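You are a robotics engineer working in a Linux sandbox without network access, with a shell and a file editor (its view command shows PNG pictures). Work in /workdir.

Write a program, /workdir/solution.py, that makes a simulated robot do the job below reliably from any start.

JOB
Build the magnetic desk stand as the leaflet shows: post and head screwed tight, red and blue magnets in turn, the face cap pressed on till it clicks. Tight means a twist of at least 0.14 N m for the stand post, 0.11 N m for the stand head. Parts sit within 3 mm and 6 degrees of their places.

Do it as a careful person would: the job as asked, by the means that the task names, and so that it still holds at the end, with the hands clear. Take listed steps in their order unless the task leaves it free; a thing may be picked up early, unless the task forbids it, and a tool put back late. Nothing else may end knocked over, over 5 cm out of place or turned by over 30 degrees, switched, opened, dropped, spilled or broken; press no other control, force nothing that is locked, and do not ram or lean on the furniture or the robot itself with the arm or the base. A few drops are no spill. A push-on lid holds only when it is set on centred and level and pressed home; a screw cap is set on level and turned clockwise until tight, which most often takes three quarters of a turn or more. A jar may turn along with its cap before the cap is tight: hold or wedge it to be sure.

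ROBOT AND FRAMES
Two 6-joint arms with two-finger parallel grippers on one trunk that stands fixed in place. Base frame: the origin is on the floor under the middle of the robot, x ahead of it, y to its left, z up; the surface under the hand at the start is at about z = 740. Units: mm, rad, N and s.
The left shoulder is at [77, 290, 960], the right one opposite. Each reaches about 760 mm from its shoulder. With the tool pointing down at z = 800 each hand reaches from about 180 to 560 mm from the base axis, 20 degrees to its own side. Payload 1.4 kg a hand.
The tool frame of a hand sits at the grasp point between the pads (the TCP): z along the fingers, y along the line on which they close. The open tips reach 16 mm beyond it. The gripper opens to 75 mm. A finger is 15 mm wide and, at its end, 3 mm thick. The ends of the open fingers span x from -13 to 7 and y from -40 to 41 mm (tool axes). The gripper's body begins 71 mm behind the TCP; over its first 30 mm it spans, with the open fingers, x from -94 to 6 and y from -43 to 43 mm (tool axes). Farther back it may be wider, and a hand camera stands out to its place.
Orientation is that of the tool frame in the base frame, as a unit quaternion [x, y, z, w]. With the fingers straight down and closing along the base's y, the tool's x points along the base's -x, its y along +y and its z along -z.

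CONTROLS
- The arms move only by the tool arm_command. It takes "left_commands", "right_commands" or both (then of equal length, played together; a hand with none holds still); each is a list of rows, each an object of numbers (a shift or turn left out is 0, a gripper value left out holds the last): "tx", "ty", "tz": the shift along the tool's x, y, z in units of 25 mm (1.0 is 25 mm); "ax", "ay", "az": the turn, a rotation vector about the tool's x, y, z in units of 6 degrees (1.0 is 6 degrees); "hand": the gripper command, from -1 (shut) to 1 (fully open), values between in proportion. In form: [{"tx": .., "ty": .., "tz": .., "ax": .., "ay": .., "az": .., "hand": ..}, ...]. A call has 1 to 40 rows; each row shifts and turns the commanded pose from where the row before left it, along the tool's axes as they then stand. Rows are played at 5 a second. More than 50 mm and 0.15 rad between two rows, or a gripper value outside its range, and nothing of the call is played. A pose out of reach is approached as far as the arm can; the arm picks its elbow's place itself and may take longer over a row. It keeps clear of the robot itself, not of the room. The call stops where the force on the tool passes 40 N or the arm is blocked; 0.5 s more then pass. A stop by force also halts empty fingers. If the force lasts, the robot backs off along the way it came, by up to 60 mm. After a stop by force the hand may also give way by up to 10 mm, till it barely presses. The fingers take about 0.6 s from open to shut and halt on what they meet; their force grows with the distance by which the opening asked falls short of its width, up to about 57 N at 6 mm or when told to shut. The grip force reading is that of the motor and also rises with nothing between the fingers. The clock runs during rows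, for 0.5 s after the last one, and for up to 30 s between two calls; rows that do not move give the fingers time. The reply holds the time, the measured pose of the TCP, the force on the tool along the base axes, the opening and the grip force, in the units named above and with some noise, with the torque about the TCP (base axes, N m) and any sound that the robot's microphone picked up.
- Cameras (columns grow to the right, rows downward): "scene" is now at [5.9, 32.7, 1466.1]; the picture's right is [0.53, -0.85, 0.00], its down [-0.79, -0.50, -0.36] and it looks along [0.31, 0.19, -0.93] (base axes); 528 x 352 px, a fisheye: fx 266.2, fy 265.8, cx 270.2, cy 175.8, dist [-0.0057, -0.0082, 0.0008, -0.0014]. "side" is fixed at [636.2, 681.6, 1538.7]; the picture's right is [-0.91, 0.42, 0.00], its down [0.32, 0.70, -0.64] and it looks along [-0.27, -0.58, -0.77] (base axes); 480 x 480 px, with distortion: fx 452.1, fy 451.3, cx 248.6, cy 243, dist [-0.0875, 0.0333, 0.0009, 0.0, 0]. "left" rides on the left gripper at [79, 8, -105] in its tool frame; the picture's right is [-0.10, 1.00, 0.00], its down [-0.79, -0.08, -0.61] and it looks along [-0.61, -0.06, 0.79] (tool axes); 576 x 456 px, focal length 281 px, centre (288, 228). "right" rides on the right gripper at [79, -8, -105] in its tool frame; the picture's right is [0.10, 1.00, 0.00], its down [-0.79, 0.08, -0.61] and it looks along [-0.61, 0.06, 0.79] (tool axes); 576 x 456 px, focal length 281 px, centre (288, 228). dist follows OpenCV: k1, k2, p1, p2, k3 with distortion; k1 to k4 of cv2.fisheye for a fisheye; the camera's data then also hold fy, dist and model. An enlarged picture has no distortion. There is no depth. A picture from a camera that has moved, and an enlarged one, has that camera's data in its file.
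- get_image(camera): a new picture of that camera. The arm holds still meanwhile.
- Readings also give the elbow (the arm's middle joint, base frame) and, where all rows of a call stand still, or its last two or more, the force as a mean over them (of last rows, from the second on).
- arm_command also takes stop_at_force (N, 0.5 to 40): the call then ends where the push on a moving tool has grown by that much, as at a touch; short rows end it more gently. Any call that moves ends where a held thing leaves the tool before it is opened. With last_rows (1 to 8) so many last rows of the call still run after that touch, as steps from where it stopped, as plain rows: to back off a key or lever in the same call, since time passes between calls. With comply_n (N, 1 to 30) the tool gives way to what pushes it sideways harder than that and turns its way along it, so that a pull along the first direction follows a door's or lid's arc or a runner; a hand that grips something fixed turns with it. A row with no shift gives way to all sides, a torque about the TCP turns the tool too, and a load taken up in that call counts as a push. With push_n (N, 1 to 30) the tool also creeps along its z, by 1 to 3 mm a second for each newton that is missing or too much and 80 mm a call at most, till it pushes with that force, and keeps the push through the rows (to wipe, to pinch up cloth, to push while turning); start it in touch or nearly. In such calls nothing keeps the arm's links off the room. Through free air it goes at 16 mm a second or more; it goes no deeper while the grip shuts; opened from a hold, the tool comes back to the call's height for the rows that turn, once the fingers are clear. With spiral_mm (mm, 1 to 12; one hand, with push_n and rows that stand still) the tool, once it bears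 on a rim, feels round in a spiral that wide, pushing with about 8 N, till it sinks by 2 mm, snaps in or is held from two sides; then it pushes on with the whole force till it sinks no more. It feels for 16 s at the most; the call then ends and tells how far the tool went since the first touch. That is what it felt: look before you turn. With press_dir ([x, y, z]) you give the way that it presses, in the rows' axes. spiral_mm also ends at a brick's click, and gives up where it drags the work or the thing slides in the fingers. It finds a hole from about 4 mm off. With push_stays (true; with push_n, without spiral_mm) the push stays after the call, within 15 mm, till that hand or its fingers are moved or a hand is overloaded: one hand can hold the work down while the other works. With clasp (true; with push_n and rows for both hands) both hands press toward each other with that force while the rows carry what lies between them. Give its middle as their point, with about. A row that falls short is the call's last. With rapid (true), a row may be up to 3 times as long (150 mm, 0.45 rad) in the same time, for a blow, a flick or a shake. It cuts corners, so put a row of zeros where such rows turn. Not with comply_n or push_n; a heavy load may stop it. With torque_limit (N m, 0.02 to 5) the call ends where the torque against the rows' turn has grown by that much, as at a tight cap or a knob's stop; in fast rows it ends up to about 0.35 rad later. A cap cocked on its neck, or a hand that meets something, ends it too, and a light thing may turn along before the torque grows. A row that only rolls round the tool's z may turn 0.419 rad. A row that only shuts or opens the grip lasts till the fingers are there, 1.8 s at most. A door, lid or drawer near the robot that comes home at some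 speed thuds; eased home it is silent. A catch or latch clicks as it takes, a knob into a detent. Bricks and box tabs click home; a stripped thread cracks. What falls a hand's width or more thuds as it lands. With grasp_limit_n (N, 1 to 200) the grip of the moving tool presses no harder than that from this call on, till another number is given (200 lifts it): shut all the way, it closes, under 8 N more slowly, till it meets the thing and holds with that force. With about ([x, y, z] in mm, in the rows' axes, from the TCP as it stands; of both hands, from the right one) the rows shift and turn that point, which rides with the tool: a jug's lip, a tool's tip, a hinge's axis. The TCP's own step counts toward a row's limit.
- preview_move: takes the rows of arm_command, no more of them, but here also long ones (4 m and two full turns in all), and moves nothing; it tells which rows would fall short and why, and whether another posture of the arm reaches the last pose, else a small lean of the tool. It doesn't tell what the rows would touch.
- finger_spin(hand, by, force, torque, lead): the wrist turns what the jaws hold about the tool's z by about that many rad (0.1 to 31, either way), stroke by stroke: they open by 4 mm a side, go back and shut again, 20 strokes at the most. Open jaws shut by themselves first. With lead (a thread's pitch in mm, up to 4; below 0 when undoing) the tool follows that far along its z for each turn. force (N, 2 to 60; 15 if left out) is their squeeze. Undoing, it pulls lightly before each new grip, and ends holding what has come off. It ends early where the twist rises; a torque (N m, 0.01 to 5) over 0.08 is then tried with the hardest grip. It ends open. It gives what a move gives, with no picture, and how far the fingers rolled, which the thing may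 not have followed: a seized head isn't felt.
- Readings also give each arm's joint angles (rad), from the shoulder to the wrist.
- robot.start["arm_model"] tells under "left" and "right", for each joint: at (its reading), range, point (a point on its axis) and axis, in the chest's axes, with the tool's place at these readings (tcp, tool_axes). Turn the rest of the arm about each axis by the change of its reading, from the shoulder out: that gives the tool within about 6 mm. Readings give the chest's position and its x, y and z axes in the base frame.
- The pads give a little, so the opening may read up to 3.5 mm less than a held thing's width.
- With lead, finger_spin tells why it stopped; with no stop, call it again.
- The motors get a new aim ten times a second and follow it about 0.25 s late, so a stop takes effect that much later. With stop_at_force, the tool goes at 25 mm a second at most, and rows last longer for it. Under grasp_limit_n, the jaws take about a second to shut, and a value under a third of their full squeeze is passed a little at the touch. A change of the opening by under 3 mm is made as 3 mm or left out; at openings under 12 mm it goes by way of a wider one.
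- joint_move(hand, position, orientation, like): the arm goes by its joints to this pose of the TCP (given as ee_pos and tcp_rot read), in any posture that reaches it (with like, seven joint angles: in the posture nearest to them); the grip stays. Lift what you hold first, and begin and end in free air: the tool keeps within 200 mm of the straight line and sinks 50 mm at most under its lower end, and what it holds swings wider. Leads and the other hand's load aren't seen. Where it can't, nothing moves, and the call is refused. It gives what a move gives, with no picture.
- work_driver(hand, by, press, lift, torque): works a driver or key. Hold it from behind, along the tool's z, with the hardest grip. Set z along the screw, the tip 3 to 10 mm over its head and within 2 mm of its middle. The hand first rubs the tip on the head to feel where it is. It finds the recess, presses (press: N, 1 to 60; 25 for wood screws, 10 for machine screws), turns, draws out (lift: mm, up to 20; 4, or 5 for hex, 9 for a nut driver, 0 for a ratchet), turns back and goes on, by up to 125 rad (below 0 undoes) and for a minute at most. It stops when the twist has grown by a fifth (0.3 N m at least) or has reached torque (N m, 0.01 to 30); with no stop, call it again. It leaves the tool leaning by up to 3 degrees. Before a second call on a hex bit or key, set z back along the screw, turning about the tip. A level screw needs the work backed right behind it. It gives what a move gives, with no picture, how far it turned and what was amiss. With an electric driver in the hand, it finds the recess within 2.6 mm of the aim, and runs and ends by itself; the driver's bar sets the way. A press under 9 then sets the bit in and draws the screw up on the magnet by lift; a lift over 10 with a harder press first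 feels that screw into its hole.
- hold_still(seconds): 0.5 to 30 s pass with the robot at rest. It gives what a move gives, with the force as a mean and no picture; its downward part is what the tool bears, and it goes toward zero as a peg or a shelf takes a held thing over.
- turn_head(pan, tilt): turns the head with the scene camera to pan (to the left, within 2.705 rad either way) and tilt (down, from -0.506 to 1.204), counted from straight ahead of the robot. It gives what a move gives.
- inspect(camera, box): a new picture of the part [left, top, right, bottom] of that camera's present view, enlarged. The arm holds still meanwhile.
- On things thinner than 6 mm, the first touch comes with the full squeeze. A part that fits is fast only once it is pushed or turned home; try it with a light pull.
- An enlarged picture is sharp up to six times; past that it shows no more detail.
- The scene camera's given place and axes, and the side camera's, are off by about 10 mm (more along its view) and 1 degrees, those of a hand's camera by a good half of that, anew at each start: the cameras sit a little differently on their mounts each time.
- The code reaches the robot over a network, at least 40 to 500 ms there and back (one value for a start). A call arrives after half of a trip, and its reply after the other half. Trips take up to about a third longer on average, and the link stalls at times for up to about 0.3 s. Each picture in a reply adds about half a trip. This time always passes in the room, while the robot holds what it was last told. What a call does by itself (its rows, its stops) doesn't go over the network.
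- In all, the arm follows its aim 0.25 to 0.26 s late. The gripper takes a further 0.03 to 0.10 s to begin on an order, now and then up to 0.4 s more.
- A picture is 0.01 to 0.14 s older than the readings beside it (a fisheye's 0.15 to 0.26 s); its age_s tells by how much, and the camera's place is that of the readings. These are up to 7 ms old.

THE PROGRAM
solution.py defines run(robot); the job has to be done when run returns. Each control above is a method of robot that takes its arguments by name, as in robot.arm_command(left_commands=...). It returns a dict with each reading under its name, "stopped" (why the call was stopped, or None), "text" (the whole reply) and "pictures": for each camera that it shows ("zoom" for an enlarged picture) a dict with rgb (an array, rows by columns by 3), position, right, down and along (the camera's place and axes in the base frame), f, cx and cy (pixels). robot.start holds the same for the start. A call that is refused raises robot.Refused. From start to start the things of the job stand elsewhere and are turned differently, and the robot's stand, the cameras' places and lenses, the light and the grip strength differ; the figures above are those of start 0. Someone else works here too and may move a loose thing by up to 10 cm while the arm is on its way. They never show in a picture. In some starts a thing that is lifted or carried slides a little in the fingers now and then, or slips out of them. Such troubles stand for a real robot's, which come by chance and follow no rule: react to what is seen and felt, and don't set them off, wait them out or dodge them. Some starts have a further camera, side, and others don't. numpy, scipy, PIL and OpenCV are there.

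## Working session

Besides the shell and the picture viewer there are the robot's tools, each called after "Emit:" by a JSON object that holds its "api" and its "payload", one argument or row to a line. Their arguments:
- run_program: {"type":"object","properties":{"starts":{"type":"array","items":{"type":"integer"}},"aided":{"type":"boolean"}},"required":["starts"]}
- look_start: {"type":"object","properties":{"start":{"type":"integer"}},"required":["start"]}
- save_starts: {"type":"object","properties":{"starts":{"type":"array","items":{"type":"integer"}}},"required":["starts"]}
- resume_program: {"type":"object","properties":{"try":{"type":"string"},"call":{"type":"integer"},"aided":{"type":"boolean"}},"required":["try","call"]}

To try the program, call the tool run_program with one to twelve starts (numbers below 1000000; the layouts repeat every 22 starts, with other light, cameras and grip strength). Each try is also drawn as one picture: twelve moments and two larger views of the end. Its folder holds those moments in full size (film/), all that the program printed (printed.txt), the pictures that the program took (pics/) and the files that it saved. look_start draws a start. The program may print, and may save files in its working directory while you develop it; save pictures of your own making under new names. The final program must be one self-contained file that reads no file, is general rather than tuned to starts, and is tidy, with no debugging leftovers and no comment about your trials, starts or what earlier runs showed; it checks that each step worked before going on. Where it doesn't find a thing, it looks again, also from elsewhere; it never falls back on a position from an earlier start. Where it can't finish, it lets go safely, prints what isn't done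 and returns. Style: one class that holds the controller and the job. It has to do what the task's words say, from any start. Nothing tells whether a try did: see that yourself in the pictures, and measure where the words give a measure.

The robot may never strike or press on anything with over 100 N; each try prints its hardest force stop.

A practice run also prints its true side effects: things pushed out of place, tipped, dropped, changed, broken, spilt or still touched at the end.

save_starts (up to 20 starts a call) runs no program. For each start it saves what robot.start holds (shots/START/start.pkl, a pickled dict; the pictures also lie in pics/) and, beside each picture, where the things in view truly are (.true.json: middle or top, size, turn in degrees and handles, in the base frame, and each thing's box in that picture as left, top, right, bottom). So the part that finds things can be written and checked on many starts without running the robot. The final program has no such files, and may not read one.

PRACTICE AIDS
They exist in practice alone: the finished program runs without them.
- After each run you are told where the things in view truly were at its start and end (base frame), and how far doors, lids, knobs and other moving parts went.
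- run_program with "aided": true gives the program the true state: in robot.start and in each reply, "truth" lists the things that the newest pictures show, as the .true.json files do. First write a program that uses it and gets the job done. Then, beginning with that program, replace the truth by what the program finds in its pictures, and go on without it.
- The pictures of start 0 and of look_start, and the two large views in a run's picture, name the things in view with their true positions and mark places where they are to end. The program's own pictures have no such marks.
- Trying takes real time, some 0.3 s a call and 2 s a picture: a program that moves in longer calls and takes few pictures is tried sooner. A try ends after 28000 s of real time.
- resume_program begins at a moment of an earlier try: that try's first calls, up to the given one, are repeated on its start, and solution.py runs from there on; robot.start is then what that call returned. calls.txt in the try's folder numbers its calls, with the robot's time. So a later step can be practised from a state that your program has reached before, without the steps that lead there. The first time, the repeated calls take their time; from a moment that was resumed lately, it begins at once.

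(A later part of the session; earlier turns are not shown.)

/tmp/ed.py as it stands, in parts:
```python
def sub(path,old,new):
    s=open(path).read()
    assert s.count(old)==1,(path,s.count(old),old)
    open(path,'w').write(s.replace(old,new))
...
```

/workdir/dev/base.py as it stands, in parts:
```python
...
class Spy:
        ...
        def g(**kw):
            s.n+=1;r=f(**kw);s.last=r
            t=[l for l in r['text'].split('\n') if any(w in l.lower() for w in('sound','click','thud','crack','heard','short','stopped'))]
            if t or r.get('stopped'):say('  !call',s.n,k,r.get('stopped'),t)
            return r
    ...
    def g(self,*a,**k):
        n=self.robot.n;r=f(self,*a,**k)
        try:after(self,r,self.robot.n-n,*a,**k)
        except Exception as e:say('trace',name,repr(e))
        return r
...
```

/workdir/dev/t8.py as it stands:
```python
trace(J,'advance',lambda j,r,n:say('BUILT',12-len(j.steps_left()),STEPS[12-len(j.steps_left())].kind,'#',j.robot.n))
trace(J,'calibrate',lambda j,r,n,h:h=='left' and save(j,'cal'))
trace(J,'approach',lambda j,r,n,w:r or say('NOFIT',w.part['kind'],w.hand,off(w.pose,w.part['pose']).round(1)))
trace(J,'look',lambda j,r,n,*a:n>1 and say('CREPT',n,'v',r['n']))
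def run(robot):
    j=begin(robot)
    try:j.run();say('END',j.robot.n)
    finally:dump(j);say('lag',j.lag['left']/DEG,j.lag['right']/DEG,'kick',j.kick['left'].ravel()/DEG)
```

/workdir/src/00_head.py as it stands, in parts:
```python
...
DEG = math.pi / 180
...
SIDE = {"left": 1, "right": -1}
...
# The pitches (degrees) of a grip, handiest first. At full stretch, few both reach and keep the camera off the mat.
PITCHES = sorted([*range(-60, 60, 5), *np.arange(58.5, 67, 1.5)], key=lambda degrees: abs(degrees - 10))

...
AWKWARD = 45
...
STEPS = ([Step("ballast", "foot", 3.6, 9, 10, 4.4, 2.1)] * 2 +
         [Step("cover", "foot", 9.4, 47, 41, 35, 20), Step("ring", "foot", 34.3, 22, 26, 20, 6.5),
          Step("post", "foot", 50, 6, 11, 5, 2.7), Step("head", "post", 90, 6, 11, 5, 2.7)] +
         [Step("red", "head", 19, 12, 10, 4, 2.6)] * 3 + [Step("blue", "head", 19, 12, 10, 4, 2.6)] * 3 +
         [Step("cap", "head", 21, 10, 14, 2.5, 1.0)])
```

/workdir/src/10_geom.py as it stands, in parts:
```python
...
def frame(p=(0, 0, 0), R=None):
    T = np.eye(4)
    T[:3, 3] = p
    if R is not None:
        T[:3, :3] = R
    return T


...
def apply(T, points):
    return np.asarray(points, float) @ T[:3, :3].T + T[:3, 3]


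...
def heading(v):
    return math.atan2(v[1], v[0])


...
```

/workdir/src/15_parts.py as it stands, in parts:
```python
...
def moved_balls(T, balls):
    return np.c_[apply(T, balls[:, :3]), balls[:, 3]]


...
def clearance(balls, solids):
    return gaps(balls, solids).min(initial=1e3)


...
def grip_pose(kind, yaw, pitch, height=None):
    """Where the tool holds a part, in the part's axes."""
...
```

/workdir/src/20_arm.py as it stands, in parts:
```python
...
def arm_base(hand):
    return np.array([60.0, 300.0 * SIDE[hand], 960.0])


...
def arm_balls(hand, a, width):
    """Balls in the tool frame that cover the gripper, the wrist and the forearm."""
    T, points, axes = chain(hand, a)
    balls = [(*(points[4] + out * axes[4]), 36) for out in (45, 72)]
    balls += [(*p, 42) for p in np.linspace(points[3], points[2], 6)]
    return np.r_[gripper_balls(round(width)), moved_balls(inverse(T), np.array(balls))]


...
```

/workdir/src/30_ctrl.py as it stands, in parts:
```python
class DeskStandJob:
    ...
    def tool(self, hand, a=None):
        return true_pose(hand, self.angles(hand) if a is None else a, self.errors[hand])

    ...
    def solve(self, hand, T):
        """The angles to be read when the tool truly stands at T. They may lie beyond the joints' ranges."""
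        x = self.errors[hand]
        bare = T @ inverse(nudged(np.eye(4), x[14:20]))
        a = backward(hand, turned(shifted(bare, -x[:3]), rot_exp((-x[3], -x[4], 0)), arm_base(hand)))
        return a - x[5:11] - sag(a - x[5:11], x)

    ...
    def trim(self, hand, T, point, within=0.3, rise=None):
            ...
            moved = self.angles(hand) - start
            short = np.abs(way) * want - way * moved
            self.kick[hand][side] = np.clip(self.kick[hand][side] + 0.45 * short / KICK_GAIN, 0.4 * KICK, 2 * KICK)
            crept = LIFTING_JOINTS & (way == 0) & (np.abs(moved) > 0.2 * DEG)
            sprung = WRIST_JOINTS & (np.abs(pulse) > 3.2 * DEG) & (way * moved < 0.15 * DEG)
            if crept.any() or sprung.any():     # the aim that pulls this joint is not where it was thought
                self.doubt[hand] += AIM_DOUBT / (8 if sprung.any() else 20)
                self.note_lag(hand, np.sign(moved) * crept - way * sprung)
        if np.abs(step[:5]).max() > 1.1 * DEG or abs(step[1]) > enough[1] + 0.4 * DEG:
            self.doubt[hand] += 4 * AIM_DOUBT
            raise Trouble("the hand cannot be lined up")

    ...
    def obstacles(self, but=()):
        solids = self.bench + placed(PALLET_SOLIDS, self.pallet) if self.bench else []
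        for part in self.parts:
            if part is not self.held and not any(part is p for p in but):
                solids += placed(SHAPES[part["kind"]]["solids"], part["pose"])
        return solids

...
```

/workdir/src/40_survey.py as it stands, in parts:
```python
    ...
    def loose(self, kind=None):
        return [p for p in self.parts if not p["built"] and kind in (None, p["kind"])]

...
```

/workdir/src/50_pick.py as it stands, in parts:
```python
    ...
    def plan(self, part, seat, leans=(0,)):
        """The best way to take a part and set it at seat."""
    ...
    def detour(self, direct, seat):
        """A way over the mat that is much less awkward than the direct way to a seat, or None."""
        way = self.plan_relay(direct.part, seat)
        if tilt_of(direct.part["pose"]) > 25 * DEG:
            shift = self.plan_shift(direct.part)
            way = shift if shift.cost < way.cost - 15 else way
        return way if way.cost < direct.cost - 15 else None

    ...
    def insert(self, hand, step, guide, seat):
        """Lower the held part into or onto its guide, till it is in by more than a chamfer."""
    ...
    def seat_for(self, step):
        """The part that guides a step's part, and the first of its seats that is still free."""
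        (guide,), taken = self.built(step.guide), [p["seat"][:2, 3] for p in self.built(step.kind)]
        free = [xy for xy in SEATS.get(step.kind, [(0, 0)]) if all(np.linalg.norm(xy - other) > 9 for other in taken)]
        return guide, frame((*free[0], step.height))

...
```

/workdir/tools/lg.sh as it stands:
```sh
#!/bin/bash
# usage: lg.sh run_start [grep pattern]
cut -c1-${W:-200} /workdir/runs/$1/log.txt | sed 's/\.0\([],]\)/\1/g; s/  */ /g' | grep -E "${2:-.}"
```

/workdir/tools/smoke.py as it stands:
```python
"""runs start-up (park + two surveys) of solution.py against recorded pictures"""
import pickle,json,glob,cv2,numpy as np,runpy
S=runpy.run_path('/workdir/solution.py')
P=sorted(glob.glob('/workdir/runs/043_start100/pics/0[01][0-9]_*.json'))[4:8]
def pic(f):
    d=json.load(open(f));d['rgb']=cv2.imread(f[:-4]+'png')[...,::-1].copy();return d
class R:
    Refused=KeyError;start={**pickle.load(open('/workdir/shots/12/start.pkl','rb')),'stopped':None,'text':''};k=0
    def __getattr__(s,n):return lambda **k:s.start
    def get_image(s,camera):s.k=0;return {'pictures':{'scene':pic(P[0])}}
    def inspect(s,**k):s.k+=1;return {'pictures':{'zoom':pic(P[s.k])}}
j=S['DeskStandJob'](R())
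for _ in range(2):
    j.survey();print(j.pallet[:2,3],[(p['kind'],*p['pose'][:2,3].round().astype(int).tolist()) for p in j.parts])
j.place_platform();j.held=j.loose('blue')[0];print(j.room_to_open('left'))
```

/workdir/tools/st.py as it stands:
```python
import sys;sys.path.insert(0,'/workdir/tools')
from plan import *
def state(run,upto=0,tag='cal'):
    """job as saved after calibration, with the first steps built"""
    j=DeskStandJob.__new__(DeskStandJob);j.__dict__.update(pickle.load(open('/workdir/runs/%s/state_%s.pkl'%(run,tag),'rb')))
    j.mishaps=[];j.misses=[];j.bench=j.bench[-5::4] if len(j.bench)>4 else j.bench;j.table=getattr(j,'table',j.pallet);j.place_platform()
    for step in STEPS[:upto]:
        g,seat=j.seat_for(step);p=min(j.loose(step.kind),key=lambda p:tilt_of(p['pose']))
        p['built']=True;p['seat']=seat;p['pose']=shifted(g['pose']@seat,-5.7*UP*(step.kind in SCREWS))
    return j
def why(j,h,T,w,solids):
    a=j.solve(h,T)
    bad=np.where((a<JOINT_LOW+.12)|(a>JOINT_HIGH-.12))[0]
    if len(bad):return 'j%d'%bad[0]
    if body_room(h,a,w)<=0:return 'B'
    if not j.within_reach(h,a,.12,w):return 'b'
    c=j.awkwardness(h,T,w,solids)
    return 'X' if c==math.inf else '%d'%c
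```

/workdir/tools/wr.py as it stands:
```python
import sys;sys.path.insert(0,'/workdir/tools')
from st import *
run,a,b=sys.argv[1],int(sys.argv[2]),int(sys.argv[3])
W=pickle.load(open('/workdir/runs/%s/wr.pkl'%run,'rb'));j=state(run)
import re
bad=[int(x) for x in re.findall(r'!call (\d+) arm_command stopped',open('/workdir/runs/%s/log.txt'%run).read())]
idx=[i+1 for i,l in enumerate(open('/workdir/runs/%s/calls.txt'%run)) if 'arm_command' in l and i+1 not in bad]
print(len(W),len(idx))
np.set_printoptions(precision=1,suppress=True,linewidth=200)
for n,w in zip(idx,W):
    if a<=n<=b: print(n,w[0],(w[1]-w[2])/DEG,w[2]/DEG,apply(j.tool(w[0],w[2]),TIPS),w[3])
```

```bash
cd /workdir && cat tools/plan.py | head -20; cat > /tmp/r.py <<'E'
import sys;sys.path.insert(0,'/workdir/tools')
from st import *
j=state('053_start409',10)
print([(p['kind'],p['pose'][:3,3].round()) for p in j.parts if not p.get('built')], j.pallet[:3,3])
p=j.loose('blue')[0]
for xy in ((641,28),(645,29),(648,29)):
  p['pose']=frame((*xy,740));sol=j.obstacles()
  for h in SIDE:
    print(xy,h)
    y0=round(heading(p['pose'][:3,3]-arm_base(h))/DEG/10)*10
    for pitch in np.arange(37.5,68,2.5):
        row=[]
        for yaw in range(y0-30,y0+31,10):
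            T=p['pose']@grip_pose('blue',yaw*DEG,pitch*DEG);a=j.solve(h,T)
            b=moved_balls(T,arm_balls(h,a,22));row.append('%5s(%.2f,%4.1f)'%(why(j,h,T,22,sol),a[2],clearance(b,sol)))
        print('  ',pitch,' '.join(row))
E
python3 /tmp/r.py
```

```text
import sys,time;sys.path.insert(0,'/workdir/tools')
from vis import *
exec(compile(''.join(open(f).read() for f in sorted(glob.glob('/workdir/src/[3-8]*.py'))),'ctrl','exec'))
KIND={'stand foot':'foot','ballast weight':'ballast','foot cover':'cover','trim ring':'ring','stand post':'post','stand head':'head','red magnet':'red','blue magnet':'blue','face cap':'cap'}
class R:pass
def job(n):
    r=R();r.start=pickle.load(open('shots/%d/start.pkl'%n,'rb'));j=DeskStandJob(r);j.out={'left'}
    for t in truth(n):
        c=np.array(t['centre'])
        if 'pallet' in t['name']:j.pallet=frame((c[0],c[1],MAT))
        if t['name'] in KIND:
            k=KIND[t['name']];yaw=t['yaw']*DEG+(math.pi/2 if k in('ballast','foot') else 0)
            T=frame((c[0],c[1],t['foot_top_z'][0]),rot_z(yaw))
            if 5<t['tilt']<175:T=shifted(resting(k,rot_z(yaw)@rot_y(90*DEG if t['tilt']>80 else 0)),(c[0],c[1],TABLE if k in COLOURS or k=='head' else MAT))
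            j.parts.append(dict(kind=k,pose=T,built=k=='foot'))
    j.foot=next(p for p in j.parts if p['kind']=='foot')
    boxes=(((-210,-900,-300),(700,900,-12)),((-150,-350,-12),(150,350,0)))
    j.bench=[PLATFORM]+[hull(apply(j.pallet,corners(*b))) for b in boxes]+[prism(4,MAT,MAT+11,*apply(j.pallet,p)[:2]) for p in PEGS]
    j.leaflet=apply(j.pallet@frame((215,30,-12)),LEAFLET_BULK);j.bench.append(hull(j.leaflet))
    return j
[('cap', array([ 571., -210.,  752.])), ('blue', array([470., -58., 752.])), ('blue', array([ 373., -167.,  752.]))] [473.54  99.59 752.  ]
(641, 28) left
   37.5    j2(0.23, 1.5)    j2(0.23, 1.6)    j2(0.41,-17.4)    j2(0.53,-25.2)    j2(0.53,-19.2)    j2(0.40, 1.7)    j2(0.23, 1.7)
   40.0    j2(0.23,-4.3)    j2(0.48,-4.4)     X(0.66,-17.5)     X(0.73,-26.0)     X(0.72,-19.4)     X(0.66,-4.4)    j2(0.47,-4.4)
   42.5    j2(0.30,-5.0)     X(0.68,-10.5)     X(0.81,-17.9)     X(0.86,-24.3)     X(0.86,-19.9)     X(0.80,-10.5)     X(0.67,-6.9)
   45.0     X(0.59,-4.7)     X(0.81,-16.8)     X(0.92,-17.7)     X(0.97,-28.5)     X(0.97,-19.6)     X(0.92,-16.8)     X(0.80,-6.5)
   47.5     X(0.73,-4.4)     X(0.92,-23.0)     X(1.02,-23.0)     X(1.06,-25.4)     X(1.06,-23.0)     X(1.01,-23.0)     X(0.91,-6.2)
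   50.0     X(0.83,-7.5)     X(1.00,-26.8)     X(1.10,-26.8)     X(1.14,-27.2)     X(1.14,-26.8)     X(1.09,-26.8)     X(0.99,-7.5)
   52.5     X(0.92,-13.9)     X(1.08,-24.4)     X(1.17,-27.1)     X(1.21,-32.1)     X(1.21,-28.0)     X(1.17,-24.4)     X(1.07,-13.9)
   55.0     X(0.99,-20.3)     X(1.14,-27.6)     X(1.23,-30.4)     X(1.27,-32.6)     X(1.27,-32.2)     X(1.23,-27.6)     X(1.14,-20.3)
   57.5     X(1.05,-26.7)     X(1.20,-26.7)     X(1.29,-31.6)     X(1.33,-33.5)     X(1.33,-33.5)     X(1.28,-26.7)     X(1.19,-26.7)
   60.0     X(1.11,-26.8)     X(1.25,-26.8)     X(1.34,-31.8)     X(1.38,-33.9)     X(1.38,-33.7)     X(1.33,-26.8)     X(1.24,-26.8)
   62.5     X(1.16,-27.6)     X(1.30,-27.6)     X(1.38,-27.6)     X(1.42,-35.4)     X(1.42,-27.6)     X(1.38,-27.6)     X(1.29,-27.6)
   65.0     X(1.20,-34.0)     X(1.33,-34.0)     X(1.42,-34.0)     X(1.46,-40.2)     X(1.46,-34.0)     X(1.41,-34.0)     X(1.33,-34.0)
   67.5     X(1.23,-40.4)     X(1.37,-40.4)     X(1.45,-40.4)     X(1.49,-40.4)     X(1.49,-40.4)     X(1.45,-40.4)     X(1.36,-40.4)
(641, 28) right
   37.5    j2(0.25, 1.7)    j2(0.25, 5.0)    j2(0.25, 4.0)    j2(0.25, 2.8)    j2(0.25, 1.6)    j2(0.25, 1.6)    j2(0.25, 1.5)
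   40.0    j2(0.25,-4.4)    j2(0.25, 4.8)    j2(0.25, 3.7)    j2(0.25, 2.7)    j2(0.25, 1.4)    j2(0.25, 1.4)    j2(0.25, 1.4)
   42.5    j2(0.25,-6.9)    j2(0.25, 4.7)    j2(0.25, 3.3)    j2(0.25, 2.7)    j2(0.25, 1.3)    j2(0.25, 1.1)    j2(0.25, 1.1)
   45.0    j2(0.25,-6.5)    j2(0.25, 4.5)    j2(0.55, 3.0)    22(0.60, 2.6)    j2(0.53, 1.2)    j2(0.25, 0.9)    j2(0.25, 0.9)
   47.5    j2(0.25,-6.2)     X(0.61,-1.1)     X(0.73,-1.1)     X(0.76,-1.1)     X(0.72,-1.1)    j2(0.57,-1.1)    j2(0.25,-1.1)
   50.0    j2(0.52,-7.5)     X(0.76,-7.5)     X(0.86,-7.5)     X(0.88,-7.5)     X(0.84,-7.5)     X(0.73,-7.5)    j2(0.42,-7.5)
   52.5     X(0.68,-13.9)     X(0.87,-13.9)     X(0.95,-13.9)     X(0.98,-13.9)     X(0.94,-13.9)     X(0.84,-13.9)     X(0.62,-13.9)
   55.0     X(0.80,-20.3)     X(0.96,-20.3)     X(1.04,-20.3)     X(1.06,-20.3)     X(1.02,-20.3)     X(0.93,-20.3)     X(0.75,-20.3)
   57.5     X(0.88,-26.7)     X(1.03,-26.7)     X(1.11,-26.7)     X(1.13,-26.7)     X(1.09,-26.7)     X(1.01,-26.7)     X(0.84,-26.7)
   60.0     X(0.96,-26.8)     X(1.09,-26.8)     X(1.17,-26.8)     X(1.19,-26.8)     X(1.16,-26.8)     X(1.07,-26.8)     X(0.91,-26.8)
   62.5     X(1.02,-27.6)     X(1.15,-27.6)     X(1.22,-27.6)     X(1.24,-27.6)     X(1.21,-27.6)     X(1.13,-27.6)     X(0.98,-27.6)
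   65.0     X(1.07,-34.0)     X(1.20,-34.0)     X(1.26,-34.0)     X(1.28,-34.0)     X(1.25,-34.0)     X(1.17,-34.0)     X(1.03,-34.0)
   67.5     X(1.11,-40.4)     X(1.24,-40.4)     X(1.30,-40.4)     X(1.32,-40.4)     X(1.29,-40.4)     X(1.21,-40.4)     X(1.07,-40.4)
(645, 29) left
   37.5    j2(0.23, 1.7)    j2(0.23,-13.8)    j2(0.43,-24.8)    j2(0.43,-19.9)    j2(0.23, 1.7)    j2(0.23, 1.7)    j2(0.23, 5.1)
   40.0    j2(0.32,-4.4)     X(0.59,-14.3)     X(0.67,-26.0)     X(0.67,-21.1)     X(0.59,-4.4)    j2(0.32,-4.4)    j2(0.23, 5.1)
   42.5     X(0.62,-10.5)     X(0.76,-14.5)     X(0.82,-24.3)     X(0.82,-21.9)     X(0.76,-10.5)     X(0.61,-7.9)    j2(0.23, 5.1)
   45.0     X(0.76,-16.8)     X(0.88,-16.8)     X(0.93,-28.5)     X(0.93,-22.0)     X(0.88,-16.8)     X(0.76,-8.6)    j2(0.50, 4.8)
   47.5     X(0.87,-23.0)     X(0.98,-23.0)     X(1.03,-25.4)     X(1.03,-23.0)     X(0.98,-23.0)     X(0.87,-8.2)     X(0.66,-1.1)
   50.0     X(0.97,-26.2)     X(1.07,-26.8)     X(1.11,-26.8)     X(1.11,-26.8)     X(1.07,-26.8)     X(0.96,-8.0)     X(0.78,-7.5)
   52.5     X(1.04,-24.4)     X(1.14,-24.4)     X(1.18,-31.6)     X(1.18,-26.1)     X(1.14,-24.4)     X(1.04,-13.9)     X(0.87,-13.9)
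   55.0     X(1.11,-26.0)     X(1.20,-27.6)     X(1.25,-32.6)     X(1.25,-32.3)     X(1.20,-27.6)     X(1.11,-20.3)     X(0.95,-20.3)
   57.5     X(1.17,-26.7)     X(1.26,-29.4)     X(1.30,-33.5)     X(1.30,-34.3)     X(1.26,-26.7)     X(1.17,-26.7)     X(1.01,-26.7)
   60.0     X(1.22,-26.8)     X(1.31,-29.8)     X(1.35,-33.8)     X(1.35,-33.8)     X(1.31,-26.8)     X(1.22,-26.8)     X(1.07,-26.8)
   62.5     X(1.27,-27.6)     X(1.36,-27.6)     X(1.40,-35.4)     X(1.40,-27.6)     X(1.35,-27.6)     X(1.27,-27.6)     X(1.12,-27.6)
   65.0     X(1.31,-34.0)     X(1.39,-34.0)     X(1.43,-38.9)     X(1.43,-34.0)     X(1.39,-34.0)     X(1.31,-34.0)     X(1.16,-34.0)
   67.5     X(1.34,-40.4)     X(1.43,-40.4)     X(1.47,-40.4)     X(1.47,-40.4)     X(1.43,-40.4)     X(1.34,-40.4)     X(1.20,-40.4)
(645, 29) right
   37.5    j2(0.25, 1.7)    j2(0.25, 5.1)    j2(0.25, 5.1)    j2(0.25, 5.0)    j2(0.25, 4.0)    j2(0.25, 4.0)    j2(0.25, 4.0)
   40.0    j2(0.25,-4.4)    j2(0.25, 5.1)    j2(0.25, 5.1)    j2(0.25, 4.8)    j2(0.25, 3.7)    j2(0.25, 3.7)    j2(0.25, 3.7)
   42.5    j2(0.25,-7.9)    j2(0.25, 5.1)    j2(0.25, 5.1)    j2(0.25, 0.5)    j2(0.25, 1.0)    j2(0.25, 3.3)    j2(0.25, 3.3)
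   45.0    j2(0.25,-8.6)    j2(0.25, 4.8)    j2(0.43, 4.8)    j2(0.49, 1.7)    j2(0.38, 2.5)    j2(0.25, 3.0)    j2(0.25, 3.0)
   47.5    j2(0.25,-8.2)    j2(0.51,-1.1)     X(0.66,-1.1)     X(0.70,-1.1)     X(0.64,-1.1)    j2(0.44,-1.1)    j2(0.25,-1.1)
   50.0    j2(0.37,-8.0)     X(0.69,-7.5)     X(0.80,-7.5)     X(0.83,-7.5)     X(0.79,-7.5)     X(0.65,-7.5)    j2(0.25,-7.5)
   52.5     X(0.61,-13.9)     X(0.82,-13.9)     X(0.91,-13.9)     X(0.93,-13.9)     X(0.89,-13.9)     X(0.78,-13.9)    j2(0.53,-13.9)
   55.0     X(0.74,-20.3)     X(0.91,-20.3)     X(1.00,-20.3)     X(1.02,-20.3)     X(0.98,-20.3)     X(0.88,-20.3)     X(0.68,-20.3)
   57.5     X(0.84,-26.7)     X(0.99,-26.7)     X(1.07,-26.7)     X(1.09,-26.7)     X(1.06,-26.7)     X(0.96,-26.7)     X(0.78,-26.7)
   60.0     X(0.91,-26.8)     X(1.06,-26.8)     X(1.13,-26.8)     X(1.15,-26.8)     X(1.12,-26.8)     X(1.03,-26.8)     X(0.86,-26.8)
   62.5     X(0.98,-27.6)     X(1.11,-27.6)     X(1.19,-27.6)     X(1.20,-27.6)     X(1.17,-27.6)     X(1.09,-27.6)     X(0.93,-27.6)
   65.0     X(1.03,-34.0)     X(1.16,-34.0)     X(1.23,-34.0)     X(1.25,-34.0)     X(1.22,-34.0)     X(1.14,-34.0)     X(0.99,-34.0)
   67.5     X(1.08,-40.4)     X(1.20,-40.4)     X(1.27,-40.4)     X(1.29,-40.4)     X(1.26,-40.4)     X(1.18,-40.4)     X(1.03,-40.4)
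(648, 29) left
   37.5    j2(0.23, 1.7)    j2(0.23,-11.2)    j2(0.23,-22.9)    j2(0.23,-19.8)    j2(0.23, 1.7)    j2(0.23, 1.7)    j2(0.23, 5.1)
   40.0    j2(0.23,-4.4)    j2(0.53,-12.1)     X(0.62,-26.0)     X(0.62,-21.0)    j2(0.53,-4.4)    j2(0.23,-4.4)    j2(0.23, 5.1)
   42.5    j2(0.55,-10.5)     X(0.72,-12.3)     X(0.78,-24.3)     X(0.78,-22.0)     X(0.72,-10.5)    j2(0.56,-8.5)    j2(0.23, 5.1)
   45.0     X(0.72,-16.8)     X(0.85,-16.8)     X(0.90,-28.5)     X(0.90,-22.5)     X(0.85,-16.8)     X(0.72,-9.3)    j2(0.41, 5.1)
   47.5     X(0.84,-22.9)     X(0.95,-23.0)     X(1.00,-25.4)     X(1.00,-23.0)     X(0.95,-23.0)     X(0.84,-9.0)     X(0.62,-1.1)
   50.0     X(0.93,-24.1)     X(1.04,-26.8)     X(1.09,-26.8)     X(1.09,-26.8)     X(1.04,-26.8)     X(0.94,-8.8)     X(0.74,-7.5)
   52.5     X(1.02,-24.0)     X(1.11,-25.3)     X(1.16,-29.1)     X(1.16,-24.4)     X(1.12,-24.4)     X(1.02,-13.9)     X(0.84,-13.9)
   55.0     X(1.09,-24.0)     X(1.18,-27.6)     X(1.23,-32.6)     X(1.23,-30.4)     X(1.18,-27.6)     X(1.09,-20.3)     X(0.92,-20.3)
   57.5     X(1.15,-26.7)     X(1.24,-29.4)     X(1.28,-33.5)     X(1.28,-35.3)     X(1.24,-26.7)     X(1.15,-26.7)     X(0.99,-26.7)
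   60.0     X(1.20,-26.8)     X(1.29,-29.0)     X(1.33,-33.8)     X(1.33,-33.8)     X(1.29,-26.8)     X(1.20,-26.8)     X(1.05,-26.8)
   62.5     X(1.25,-27.6)     X(1.34,-27.6)     X(1.38,-32.6)     X(1.38,-27.6)     X(1.34,-27.6)     X(1.25,-27.6)     X(1.10,-27.6)
   65.0     X(1.29,-34.0)     X(1.37,-34.0)     X(1.42,-36.5)     X(1.42,-34.0)     X(1.37,-34.0)     X(1.29,-34.0)     X(1.14,-34.0)
   67.5     X(1.32,-40.4)     X(1.41,-40.4)     X(1.45,-40.4)     X(1.45,-40.4)     X(1.41,-40.4)     X(1.32,-40.4)     X(1.18,-40.4)
(648, 29) right
   37.5    j2(0.25, 1.7)    j2(0.25, 5.1)    j2(0.25, 5.1)    j2(0.25, 5.2)    j2(0.25, 5.1)    j2(0.25, 5.1)    j2(0.25, 5.2)
   40.0    j2(0.25,-4.4)    j2(0.25, 5.1)    j2(0.25, 5.1)    j2(0.25, 5.2)    j2(0.25, 5.1)    j2(0.25, 5.1)    j2(0.25, 5.2)
   42.5    j2(0.25,-8.5)    j2(0.25, 5.1)    j2(0.25, 5.1)    j2(0.25, 0.5)    j2(0.25, 0.5)    j2(0.25, 5.1)    j2(0.25, 5.2)
   45.0    j2(0.25,-9.3)    j2(0.25, 5.1)    j2(0.25, 5.1)    j2(0.38,-0.9)    j2(0.25, 0.5)    j2(0.25, 4.8)    j2(0.25, 4.8)
   47.5    j2(0.25,-9.0)    j2(0.42,-1.1)     X(0.61,-1.1)     X(0.65,-1.1)     X(0.59,-1.1)    j2(0.25,-1.1)    j2(0.25,-1.1)
   50.0    j2(0.25,-8.8)     X(0.65,-7.5)     X(0.76,-7.5)     X(0.79,-7.5)     X(0.75,-7.5)     X(0.60,-7.5)    j2(0.25,-7.5)
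   52.5    j2(0.55,-13.9)     X(0.78,-13.9)     X(0.88,-13.9)     X(0.90,-13.9)     X(0.86,-13.9)     X(0.74,-13.9)    j2(0.43,-13.9)
   55.0     X(0.70,-20.3)     X(0.88,-20.3)     X(0.97,-20.3)     X(0.99,-20.3)     X(0.95,-20.3)     X(0.85,-20.3)     X(0.62,-20.3)
   57.5     X(0.80,-26.7)     X(0.96,-26.7)     X(1.04,-26.7)     X(1.06,-26.7)     X(1.03,-26.7)     X(0.93,-26.7)     X(0.74,-26.7)
   60.0     X(0.88,-26.8)     X(1.03,-26.8)     X(1.11,-26.8)     X(1.13,-26.8)     X(1.09,-26.8)     X(1.00,-26.8)     X(0.83,-26.8)
   62.5     X(0.95,-27.6)     X(1.09,-27.6)     X(1.16,-27.6)     X(1.18,-27.6)     X(1.15,-27.6)     X(1.06,-27.6)     X(0.90,-27.6)
   65.0     X(1.01,-34.0)     X(1.14,-34.0)     X(1.21,-34.0)     X(1.23,-34.0)     X(1.20,-34.0)     X(1.11,-34.0)     X(0.96,-34.0)
   67.5     X(1.05,-40.4)     X(1.18,-40.4)     X(1.25,-40.4)     X(1.27,-40.4)     X(1.24,-40.4)     X(1.15,-40.4)     X(1.00,-40.4)
```

```bash
cd /workdir && ls runs/053_start408 | grep -v '^v\|png'; cat dev/base.py | head -90; for s in 408 410 411; do echo "== $s"; W=230 tools/lg.sh 053_start$s | grep -A12 'cannot be lined' ; done;  python3 tools/wr.py 053_start408 846 875
```

```text
calls.txt
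film
log.txt
pics
printed.txt
solution.py
state_cal.pkl
wr.pkl

import pickle,time,os,sys
np.set_printoptions(precision=2,suppress=True,linewidth=200)
KIND={'stand foot':'foot','ballast weight':'ballast','foot cover':'cover','trim ring':'ring','stand post':'post','stand head':'head','red magnet':'red','blue magnet':'blue','face cap':'cap'}
LOG=open('log.txt','w')
def say(*a):
    LOG.write(' '.join(('%.2f'%x if isinstance(x,float) else str(x)) for x in a)+'\n');LOG.flush()
VIEWS=[];_fit=fit_shape;_make=make_view
os.makedirs('v',exist_ok=True)
def retire(v):
    if 'rgb' not in v:return
    im=v['rgb'].copy()
    for i,((n,T,s,px,_),col) in enumerate(zip(v['fits'].values(),[(255,0,255),(255,255,0),(0,255,255),(255,128,0)]*20)):
        for p in px: cv2.circle(im,tuple(np.round(p*16).astype(int)),10,col,-1,cv2.LINE_AA,4)
        cv2.putText(im,'%s %.2f'%(n,s),(5,30+16*i),0,.5,col)
    cv2.imwrite('v/%03d.jpg'%v['n'],im[...,::-1])
    pickle.dump({**{k:x for k,x in v.items() if k not in('lab','edges','maps','rgb')},'png':cv2.imencode('.png',v['rgb'])[1]},open('v/%03d.pkl'%v['n'],'wb'))
    for k in('lab','edges','maps','rgb','screens'):v.pop(k,None)
def make_view(p,pose):
    v=_make(p,pose);v['n']=len(VIEWS);v['fits']={};VIEWS.append(v)
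    for o in VIEWS[:-3]:retire(o)
    return v
def name_of(shape):
    return next((k for k,s in SHAPES.items() if s is shape),'stand' if 'pieces' in shape else 'other')
def fit_shape(view,shape,T,prior,*a,**k):
    r=_fit(view,shape,T,prior,*a,**k);n=name_of(shape)
    if 'fits' in view:
        key=(n,tuple(np.round(prior[0][:2,3]/25)) if n in('red','ballast') else 0)
        if r[2]>view['fits'].get(key,(0,0,-1))[2]:view['fits'][key]=(n,r[0],r[2],seen_edges(view,shape,r[0],7)[1],list(view['screens']))
    return r
WR=[]
def dump(j):
    pickle.dump(WR,open('wr.pkl','wb'))
    for v in VIEWS:retire(v)
class Spy:
    def __init__(s,r):s.r=r;s.start=r.start;s.Refused=r.Refused;s.n=0
    def __getattr__(s,k):
        f=getattr(s.r,k)
        def g(**kw):
            s.n+=1;r=f(**kw);s.last=r
            t=[l for l in r['text'].split('\n') if any(w in l.lower() for w in('sound','click','thud','crack','heard','short','stopped'))]
            if t or r.get('stopped'):say('  !call',s.n,k,r.get('stopped'),t)
            return r
        return g
STATE=('aim','lag','errors','sightings','lens','out','held','parts','foot','pallet','bench')
def save(j,tag):
    pickle.dump({'call':j.robot.n,**{k:v for k,v in j.__dict__.items() if k not in('robot','now')}},open('state_%s.pkl'%tag,'wb'));say('STATE',tag,'call',j.robot.n)
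def load(j,path):
    j.__dict__.update(pickle.load(open(path,'rb')))
def begin(robot,run=None,tag=None):
    global AIDED
    AIDED='truth' in robot.start;robot=Spy(robot)
    if run is None:return DeskStandJob(robot)
    import glob
    j=DeskStandJob.__new__(DeskStandJob);j.robot=robot;load(j,glob.glob('/workdir/runs/%s*/state_%s.pkl'%(run,tag))[0]);robot.n=j.__dict__.pop('call',29)
    j.now=robot.hold_still(seconds=0.5)
    if not hasattr(j,'optics'):j.optics={h:(281.,np.array([576.,456.])) for h in SIDE}
    return j
def true_of(j,kind):
    return [(t['centre'],t['yaw'],t['tilt']) for t in j.robot.last.get('truth',[]) if KIND.get(t['name'])==kind]
def from_truth(j,s):
    sys.path.insert(0,'/workdir/tools');from truth import truth
    for t in truth(s%22):
        c=np.array(t['centre'])
        if t['name']=='desk stand pallet':j.pallet=frame((c[0],c[1],MAT))
        if t['name'] in KIND:
            k=KIND[t['name']];yaw=t['yaw']*DEG+(math.pi/2 if k in('ballast','foot') else 0)
            j.parts.append(dict(kind=k,pose=frame((c[0],c[1],t['foot_top_z'][0]),rot_z(yaw)),built=k=='foot'))
    j.foot=next(p for p in j.parts if p['kind']=='foot')
    box=lambda lo,hi:hull(apply(j.pallet,corners(lo,hi)))
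    j.bench=[box((-210,-900,-300),(700,900,-12)),box((-150,-350,-12),(150,350,0)),hull(apply(j.pallet,[(x,y,z) for y in(-300,370) for x,z in((175,-12),(320,230),(450,230),(450,-12))]))]
def trace(cls,name,after):
    f=getattr(cls,name)
    def g(self,*a,**k):
        n=self.robot.n;r=f(self,*a,**k)
        try:after(self,r,self.robot.n-n,*a,**k)
        except Exception as e:say('trace',name,repr(e))
        return r
    setattr(cls,name,g)
def off(A,B):
    e=offset(A,B);return np.r_[e[:3],e[3:]/DEG]
def woff(A,B):
    return np.r_[B[:3,3]-A[:3,3],rot_log(B[:3,:3]@A[:3,:3].T)/DEG]
def fits():
    v=VIEWS[-1];return 'v%d '%v['n']+' '.join('%s %.2f'%(f[0],f[2]) for f in v['fits'].values())
J=DeskStandJob
trace(J,'trim',lambda j,r,n,h,T,pt,*a,**k:say('   trim',n,r,apply(j.tool(h),pt)-apply(T,pt)) if VERB>1 or n>11 else 0)
trace(J,'see_part',lambda j,r,n,h,p,d,o=():say(' see',fits(),p['pose'][:3,3],'tilt',tilt_of(p['pose'])/DEG) if VERB else 0)
trace(J,'watch',lambda j,r,n,h,g,s,d,**k:say(' watch',fits(),'guide',woff(g['pose']@s,r)[:3],'held',woff(r,j.tool(h)@j.held['grasp']),'grasp',j.held['grasp'][:3,3]) if VERB else 0)
trace(J,'pick',lambda j,r,n,w:say('PICK',w.part['kind'],w.hand,'cost',float(w.cost),'pitch',round(math.degrees(math.atan2(np.cross(w.hold[:3,1],UP)@w.hold[:3,2],-w.hold[2,2]))),'lean',round(tilt_of(w.goal)/DEG),'at',w.pose[:3,3].round(),'calls',n,'open',j.opening(w.hand),'grasp',w.part['grasp'][:3,3],'#',j.robot.n))
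== 408
TROUBLE the hand cannot be lined up v137 red 0.62
STOCK v139 cap(662,-264)t15 blue(451,237)t90 # 846
 see v140 red 0.76 red 0.76 red 0.55 [462.81 237.49 758.71] tilt 90.00
 see v141 red 0.65 [464.25 237.38 759.47] tilt 90.00
 trim 12 None [ 2.29 -0.82 3.11]
PICK blue left cost 32.95 pitch -40 lean 12 at [464. 238. 758.] calls 28 open 10.60 grasp [-2.52 -0. 22.73] # 877
 release blue z -1.6 [-3.4, 0.3, 1.6]
SETDOWN left [435.31 158.8 753.22] # 886
 see v143 red 0.84 [431.11 159.97 751.67] tilt 0.04
 see v144 red 0.83 [432.08 158.8 751.65] tilt 0.02
PICK blue right cost 27.99 pitch 35 lean 0 at [430. 160. 752.] calls 10 open 10.60 grasp [ 9.06 0. 23.73] # 901
 watch v145 red 0.85 stand 0.79 head 0.84 guide [ 0.01 0.05 -0.32] held [-4.07 -1.24 23.94 0.66 -0.91 0.42] grasp [ 7.78 0.03 23.57]
 watch v146 red 0.80 stand 0.75 head 0.78 guide [-0.06 0. 0.5 ] held [-0.72 2.25 11.03 0.71 -0.66 0.58] grasp [ 7.7 0. 23.71]
== 410
TROUBLE the hand cannot be lined up v136 red 0.61
STOCK v138 cap(541,-312) blue(450,283)t89 # 940
 see v139 red 0.70 red 0.70 [462.8 284.81 757.91] tilt 90.00
 see v140 red 0.61 [463.55 283.63 758.09] tilt 90.00
 trim 12 None [ 1.25 -0.03 1.72]
PICK blue left cost 36.92 pitch -45 lean 12 at [463. 284. 758.] calls 17 open 10.60 grasp [-5.25 0. 22.2 ] # 960
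 steer miss [ 0.01 -1.11 1.96 -1.35 -0.96 0.55] at [-1.22 0.85 1.05 1.44 0.54 1.19] # 962
 release blue z -1.5 [-2.1, 4.5, 2.4]
SETDOWN left [358.89 -57.01 753.22] # 969
 see v142 red 0.81 red 0.57 [356.36 -58.66 751.83] tilt 0.03
 see v143 red 0.81 [356.53 -59.1 751.81] tilt 0.06
PICK blue right cost 20.92 pitch 20 lean 0 at [358. -57. 752.] calls 9 open 10.60 grasp [ 6.17 0. 23.57] # 983
 watch v144 red 0.86 stand 0.76 head 0.89 guide [ 0.05 0.09 -0.84] held [-4.28 1.53 24.82 1.05 -1.02 -0.11] grasp [ 5.7 0.02 23.53]
== 411
TROUBLE the hand cannot be lined up v136 red 0.70
 steer miss [ 0. -0.07 0. -2.94 -0.14 -0.07] at [0.3 0.49 2.09 0.99 0.13 0.41] # 858
STOCK v138 cap(505,-282) blue(218,-192)t90 # 866
 see v139 red 0.76 [ 217.7 -192.5 746.5] tilt 90.00
NOFIT blue right [-0.6 0. -0.3 5.2 -0. -0. ]
 see v140 red 0.76 [ 217.97 -191.81 746.37] tilt 90.00
 see v141 red 0.67 [ 217.92 -191.49 746.39] tilt 90.00
 trim 12 None [-1.31 0.04 1.81]
 steer miss [-0.03 0.55 0. -2.56 0.07 -0.01] at [0.31 0.57 2.1 0.92 0.14 0.42] # 890
PICK blue right cost 26.08 pitch 70 lean 90 at [ 218. -193. 747.] calls 19 open 10.80 grasp [-2.92 -0. 14.21] # 890
 steer miss [ 0.17 -0.26 1.56 -2.64 0.24 0.26] at [0.27 0.65 1.88 1.04 0.13 0.38] # 891
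 release blue z 8.1 [-0.3, -1.1, 4.2]
SETDOWN right [ 401.93 -187.61 757.88] # 898
799 799
847 left [-1.2 -0.8  1.2 -1.3  1.9 -0.7] [-12.3 -25.3 135.3  25.1  11.7  -7. ] [365.3 257.9 965.5] [1.3, 0.8, 1.4]
848 left [-0.3  0.9  0.6 -1.1  0.7  0.1] [-13.5  25.2 140.4 -30.1  13.   -7.1] [444.6 238.4 783.2] [0.1, 0.0, 1.6]
850 left [ 0.4  0.9  0.7 -0.9 -1.1  0.7] [-13.2  27.1 140.9 -32.7  12.   -6.3] [444.1 238.3 776. ] [0.3, -2.3, 0.9]
851 left [ 0.3 -0.3 -0.2  0.7 -0.2  0. ] [-13.1  27.2 140.9 -33.4  12.2  -6.3] [446.4 239.  777.5] [0.5, -0.7, -0.5]
852 left [ 0.3 -0.3 -0.1 -0.9  0.5  0. ] [-13.   27.2 140.8 -32.5  11.7  -6.3] [443.5 238.5 774.8] [0.3, -0.3, -0.2]
853 left [ 0.2 -0.2 -0.2  0.7 -0.  -0. ] [-13.   27.2 140.8 -33.1  11.7  -6.3] [445.9 238.3 776.9] [-0.1, -0.7, -0.4]
854 left [ 0.3 -0.3 -0.2 -0.4 -0.  -0. ] [-13.   27.2 140.8 -32.7  11.7  -6.3] [444.4 238.4 775.6] [-0.2, 0.1, -0.4]
855 left [ 0.3 -0.3 -0.2  0.  -0.   0. ] [-13.   27.3 140.8 -32.7  11.7  -6.3] [444.4 238.4 775.4] [-0.7, -0.5, -0.4]
856 left [ 0.2 -0.3 -0.2  0.5  0.   0. ] [-13.   27.3 140.8 -33.2  11.7  -6.3] [446.1 238.2 776.9] [-0.1, 0.4, -0.4]
857 left [ 0.2 -0.3 -0.2 -0.7 -0.   0. ] [-13.   27.3 140.8 -32.5  11.7  -6.3] [443.6 238.8 774.8] [-0.4, -0.3, -0.7]
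858 left [ 0.2 -0.3 -0.2  1.   0.   0. ] [-13.   27.2 140.8 -33.5  11.7  -6.3] [447.1 237.9 777.8] [-0.3, -0.1, -0.9]
859 left [ 0.2 -0.3 -0.2 -1.2  0.  -0. ] [-13.   27.3 140.8 -32.3  11.7  -6.3] [442.9 238.9 774.1] [0.3, -0.4, -0.2]
860 left [ 0.2 -0.3 -0.2  0.9 -0.  -0. ] [-13.   27.3 140.8 -33.2  11.7  -6.3] [446.1 238.2 776.8] [-0.5, -0.1, -0.6]
861 left [ 0.2 -0.3 -0.2 -0.4 -0.  -0. ] [-13.   27.3 140.8 -32.8  11.7  -6.3] [444.8 238.5 775.7] [-0.7, -0.4, 0.2]
862 left [-0.4  1.2 -0.2 -1.2  0.7  0. ] [-13.3  30.7 140.8 -36.4  12.4  -6.3] [445.3 238.4 764. ] [-1.0, 0.3, 2.4]
864 left [-0.4 -1.4 -0.2  2.7  0.1 -0.1] [-13.3  31.8 140.8 -39.1  12.3  -6.3] [450.2 237.3 764.2] [-0.4, 0.8, -0.5]
865 left [-0.5 -0.2 -0.2 -0.1  0.   0. ] [-13.2  31.7 140.8 -39.   12.3  -6.3] [450.2 237.4 764.4] [-0.9, 0.8, 0.7]
866 left [-0.4 -0.3 -0.2  0.   0.2  0. ] [-13.3  31.8 140.8 -39.   12.1  -6.3] [450.2 236.3 764.3] [-0.9, 0.8, 0.8]
867 left [-0.4 -0.3 -0.2  0.   0.1  0. ] [-13.3  31.8 140.8 -39.   12.   -6.3] [450.2 236.  764.1] [-1.5, 0.8, -0.2]
868 left [-0.4 -0.2 -0.2 -0.2  0.  -0. ] [-13.3  31.7 140.7 -38.8  12.   -6.3] [450.  236.  764.2] [-1.5, 0.2, -0.3]
869 left [-0.3 -0.3 -0.  -0.3  0.   0. ] [-13.3  31.7 140.6 -38.5  12.   -6.3] [450.3 235.8 764.1] [-0.8, 0.7, 0.6]
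870 left [-0.3 -0.2 -0.1 -0.3 -0.5 -0. ] [-13.3  31.7 140.5 -38.2  12.5  -6.3] [450.3 237.4 764.1] [-0.2, 0.5, 0.6]
871 left [-0.3 -0.2 -0.1 -0.3  0.3 -0. ] [-13.3  31.6 140.3 -37.9  12.2  -6.3] [450.3 236.5 764.1] [-0.4, 1.2, 1.2]
872 left [-0.3 -0.2 -0.  -0.5  0.   0. ] [-13.3  31.5 140.1 -37.4  12.2  -6.3] [450.5 236.4 764. ] [-0.4, -0.1, 1.2]
873 left [-0.3 -0.1  0.1 -0.8  0.   0. ] [-13.3  31.4 139.8 -36.6  12.2  -6.3] [450.6 236.4 764. ] [-0.8, -0.3, -0.3]
874 left [-0.2  0.2 -0.2 -1.   0.   0. ] [-13.3  31.  139.8 -35.6  12.2  -6.3] [448.8 236.7 763.9] [-0.1, -0.3, 0.0]
875 left [-0.3 -0.3 -0.2 -0.   0.   0. ] [-13.3  31.  139.8 -35.5  12.2  -6.3] [448.7 236.7 763.8] [0.1, -0.3, 1.0]
```

```bash
cd /workdir && python3 - <<'E'
import sys;sys.path.insert(0,'tools')
from ed import sub
sub('src/00_head.py',"[*range(-60, 60, 5), *np.arange(58.5, 67, 1.5)]","[*range(-60, 45, 5), *np.arange(42, 67, 1.5)]")
sub('src/30_ctrl.py',"""        if np.abs(step[:5]).max() > 1.1 * DEG or abs(step[1]) > enough[1] + 0.4 * DEG:
""","""        miss = np.linalg.norm(apply(self.tool(hand, start + step), point) - apply(self.tool(hand), point))
        if miss > 3 and (np.abs(step[:5]).max() > 1.1 * DEG or abs(step[1]) > enough[1] + 0.4 * DEG):
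""")
E
grep -n PITCHES src/*.py; ./build.sh && python3 tools/smoke.py | tail -1; awk 'length>120' src/*.py
cat > /tmp/r2.py <<'E'
import sys;sys.path.insert(0,'/workdir/tools')
from st import *
j=state('053_start409',10)
p=j.loose('blue')[0];g,seat=j.seat_for(STEPS[10])
for xy in ((641,28),(645,29),(648,29),(650,30)):
    p['pose']=frame((*xy,740));t=time.time();w=j.plan(p,g['pose']@seat);d=j.detour(w,g['pose']@seat) if w.cost>AWKWARD else None
    print(xy,w.cost,w.hand,d and (d.cost,d.hand),round(time.time()-t,1))
E
python3 /tmp/r2.py; ./build.sh dev/base.py dev/t8.py
```

```text
src/00_head.py:73:PITCHES = sorted([*range(-60, 45, 5), *np.arange(42, 67, 1.5)], key=lambda degrees: abs(degrees - 10))
src/50_pick.py:35:        for degrees, hand, pose in itertools.product(PITCHES, SIDE, namings(kind, part["pose"])):
4
(641, 28) 59.78655801299328 right (np.float64(24.917808401183635), 'right') 3.2
(645, 29) 67.64631736781321 left (np.float64(24.98367732273367), 'left') 3.2
(648, 29) inf None None 9.9
(650, 30) inf None None 9.3
```

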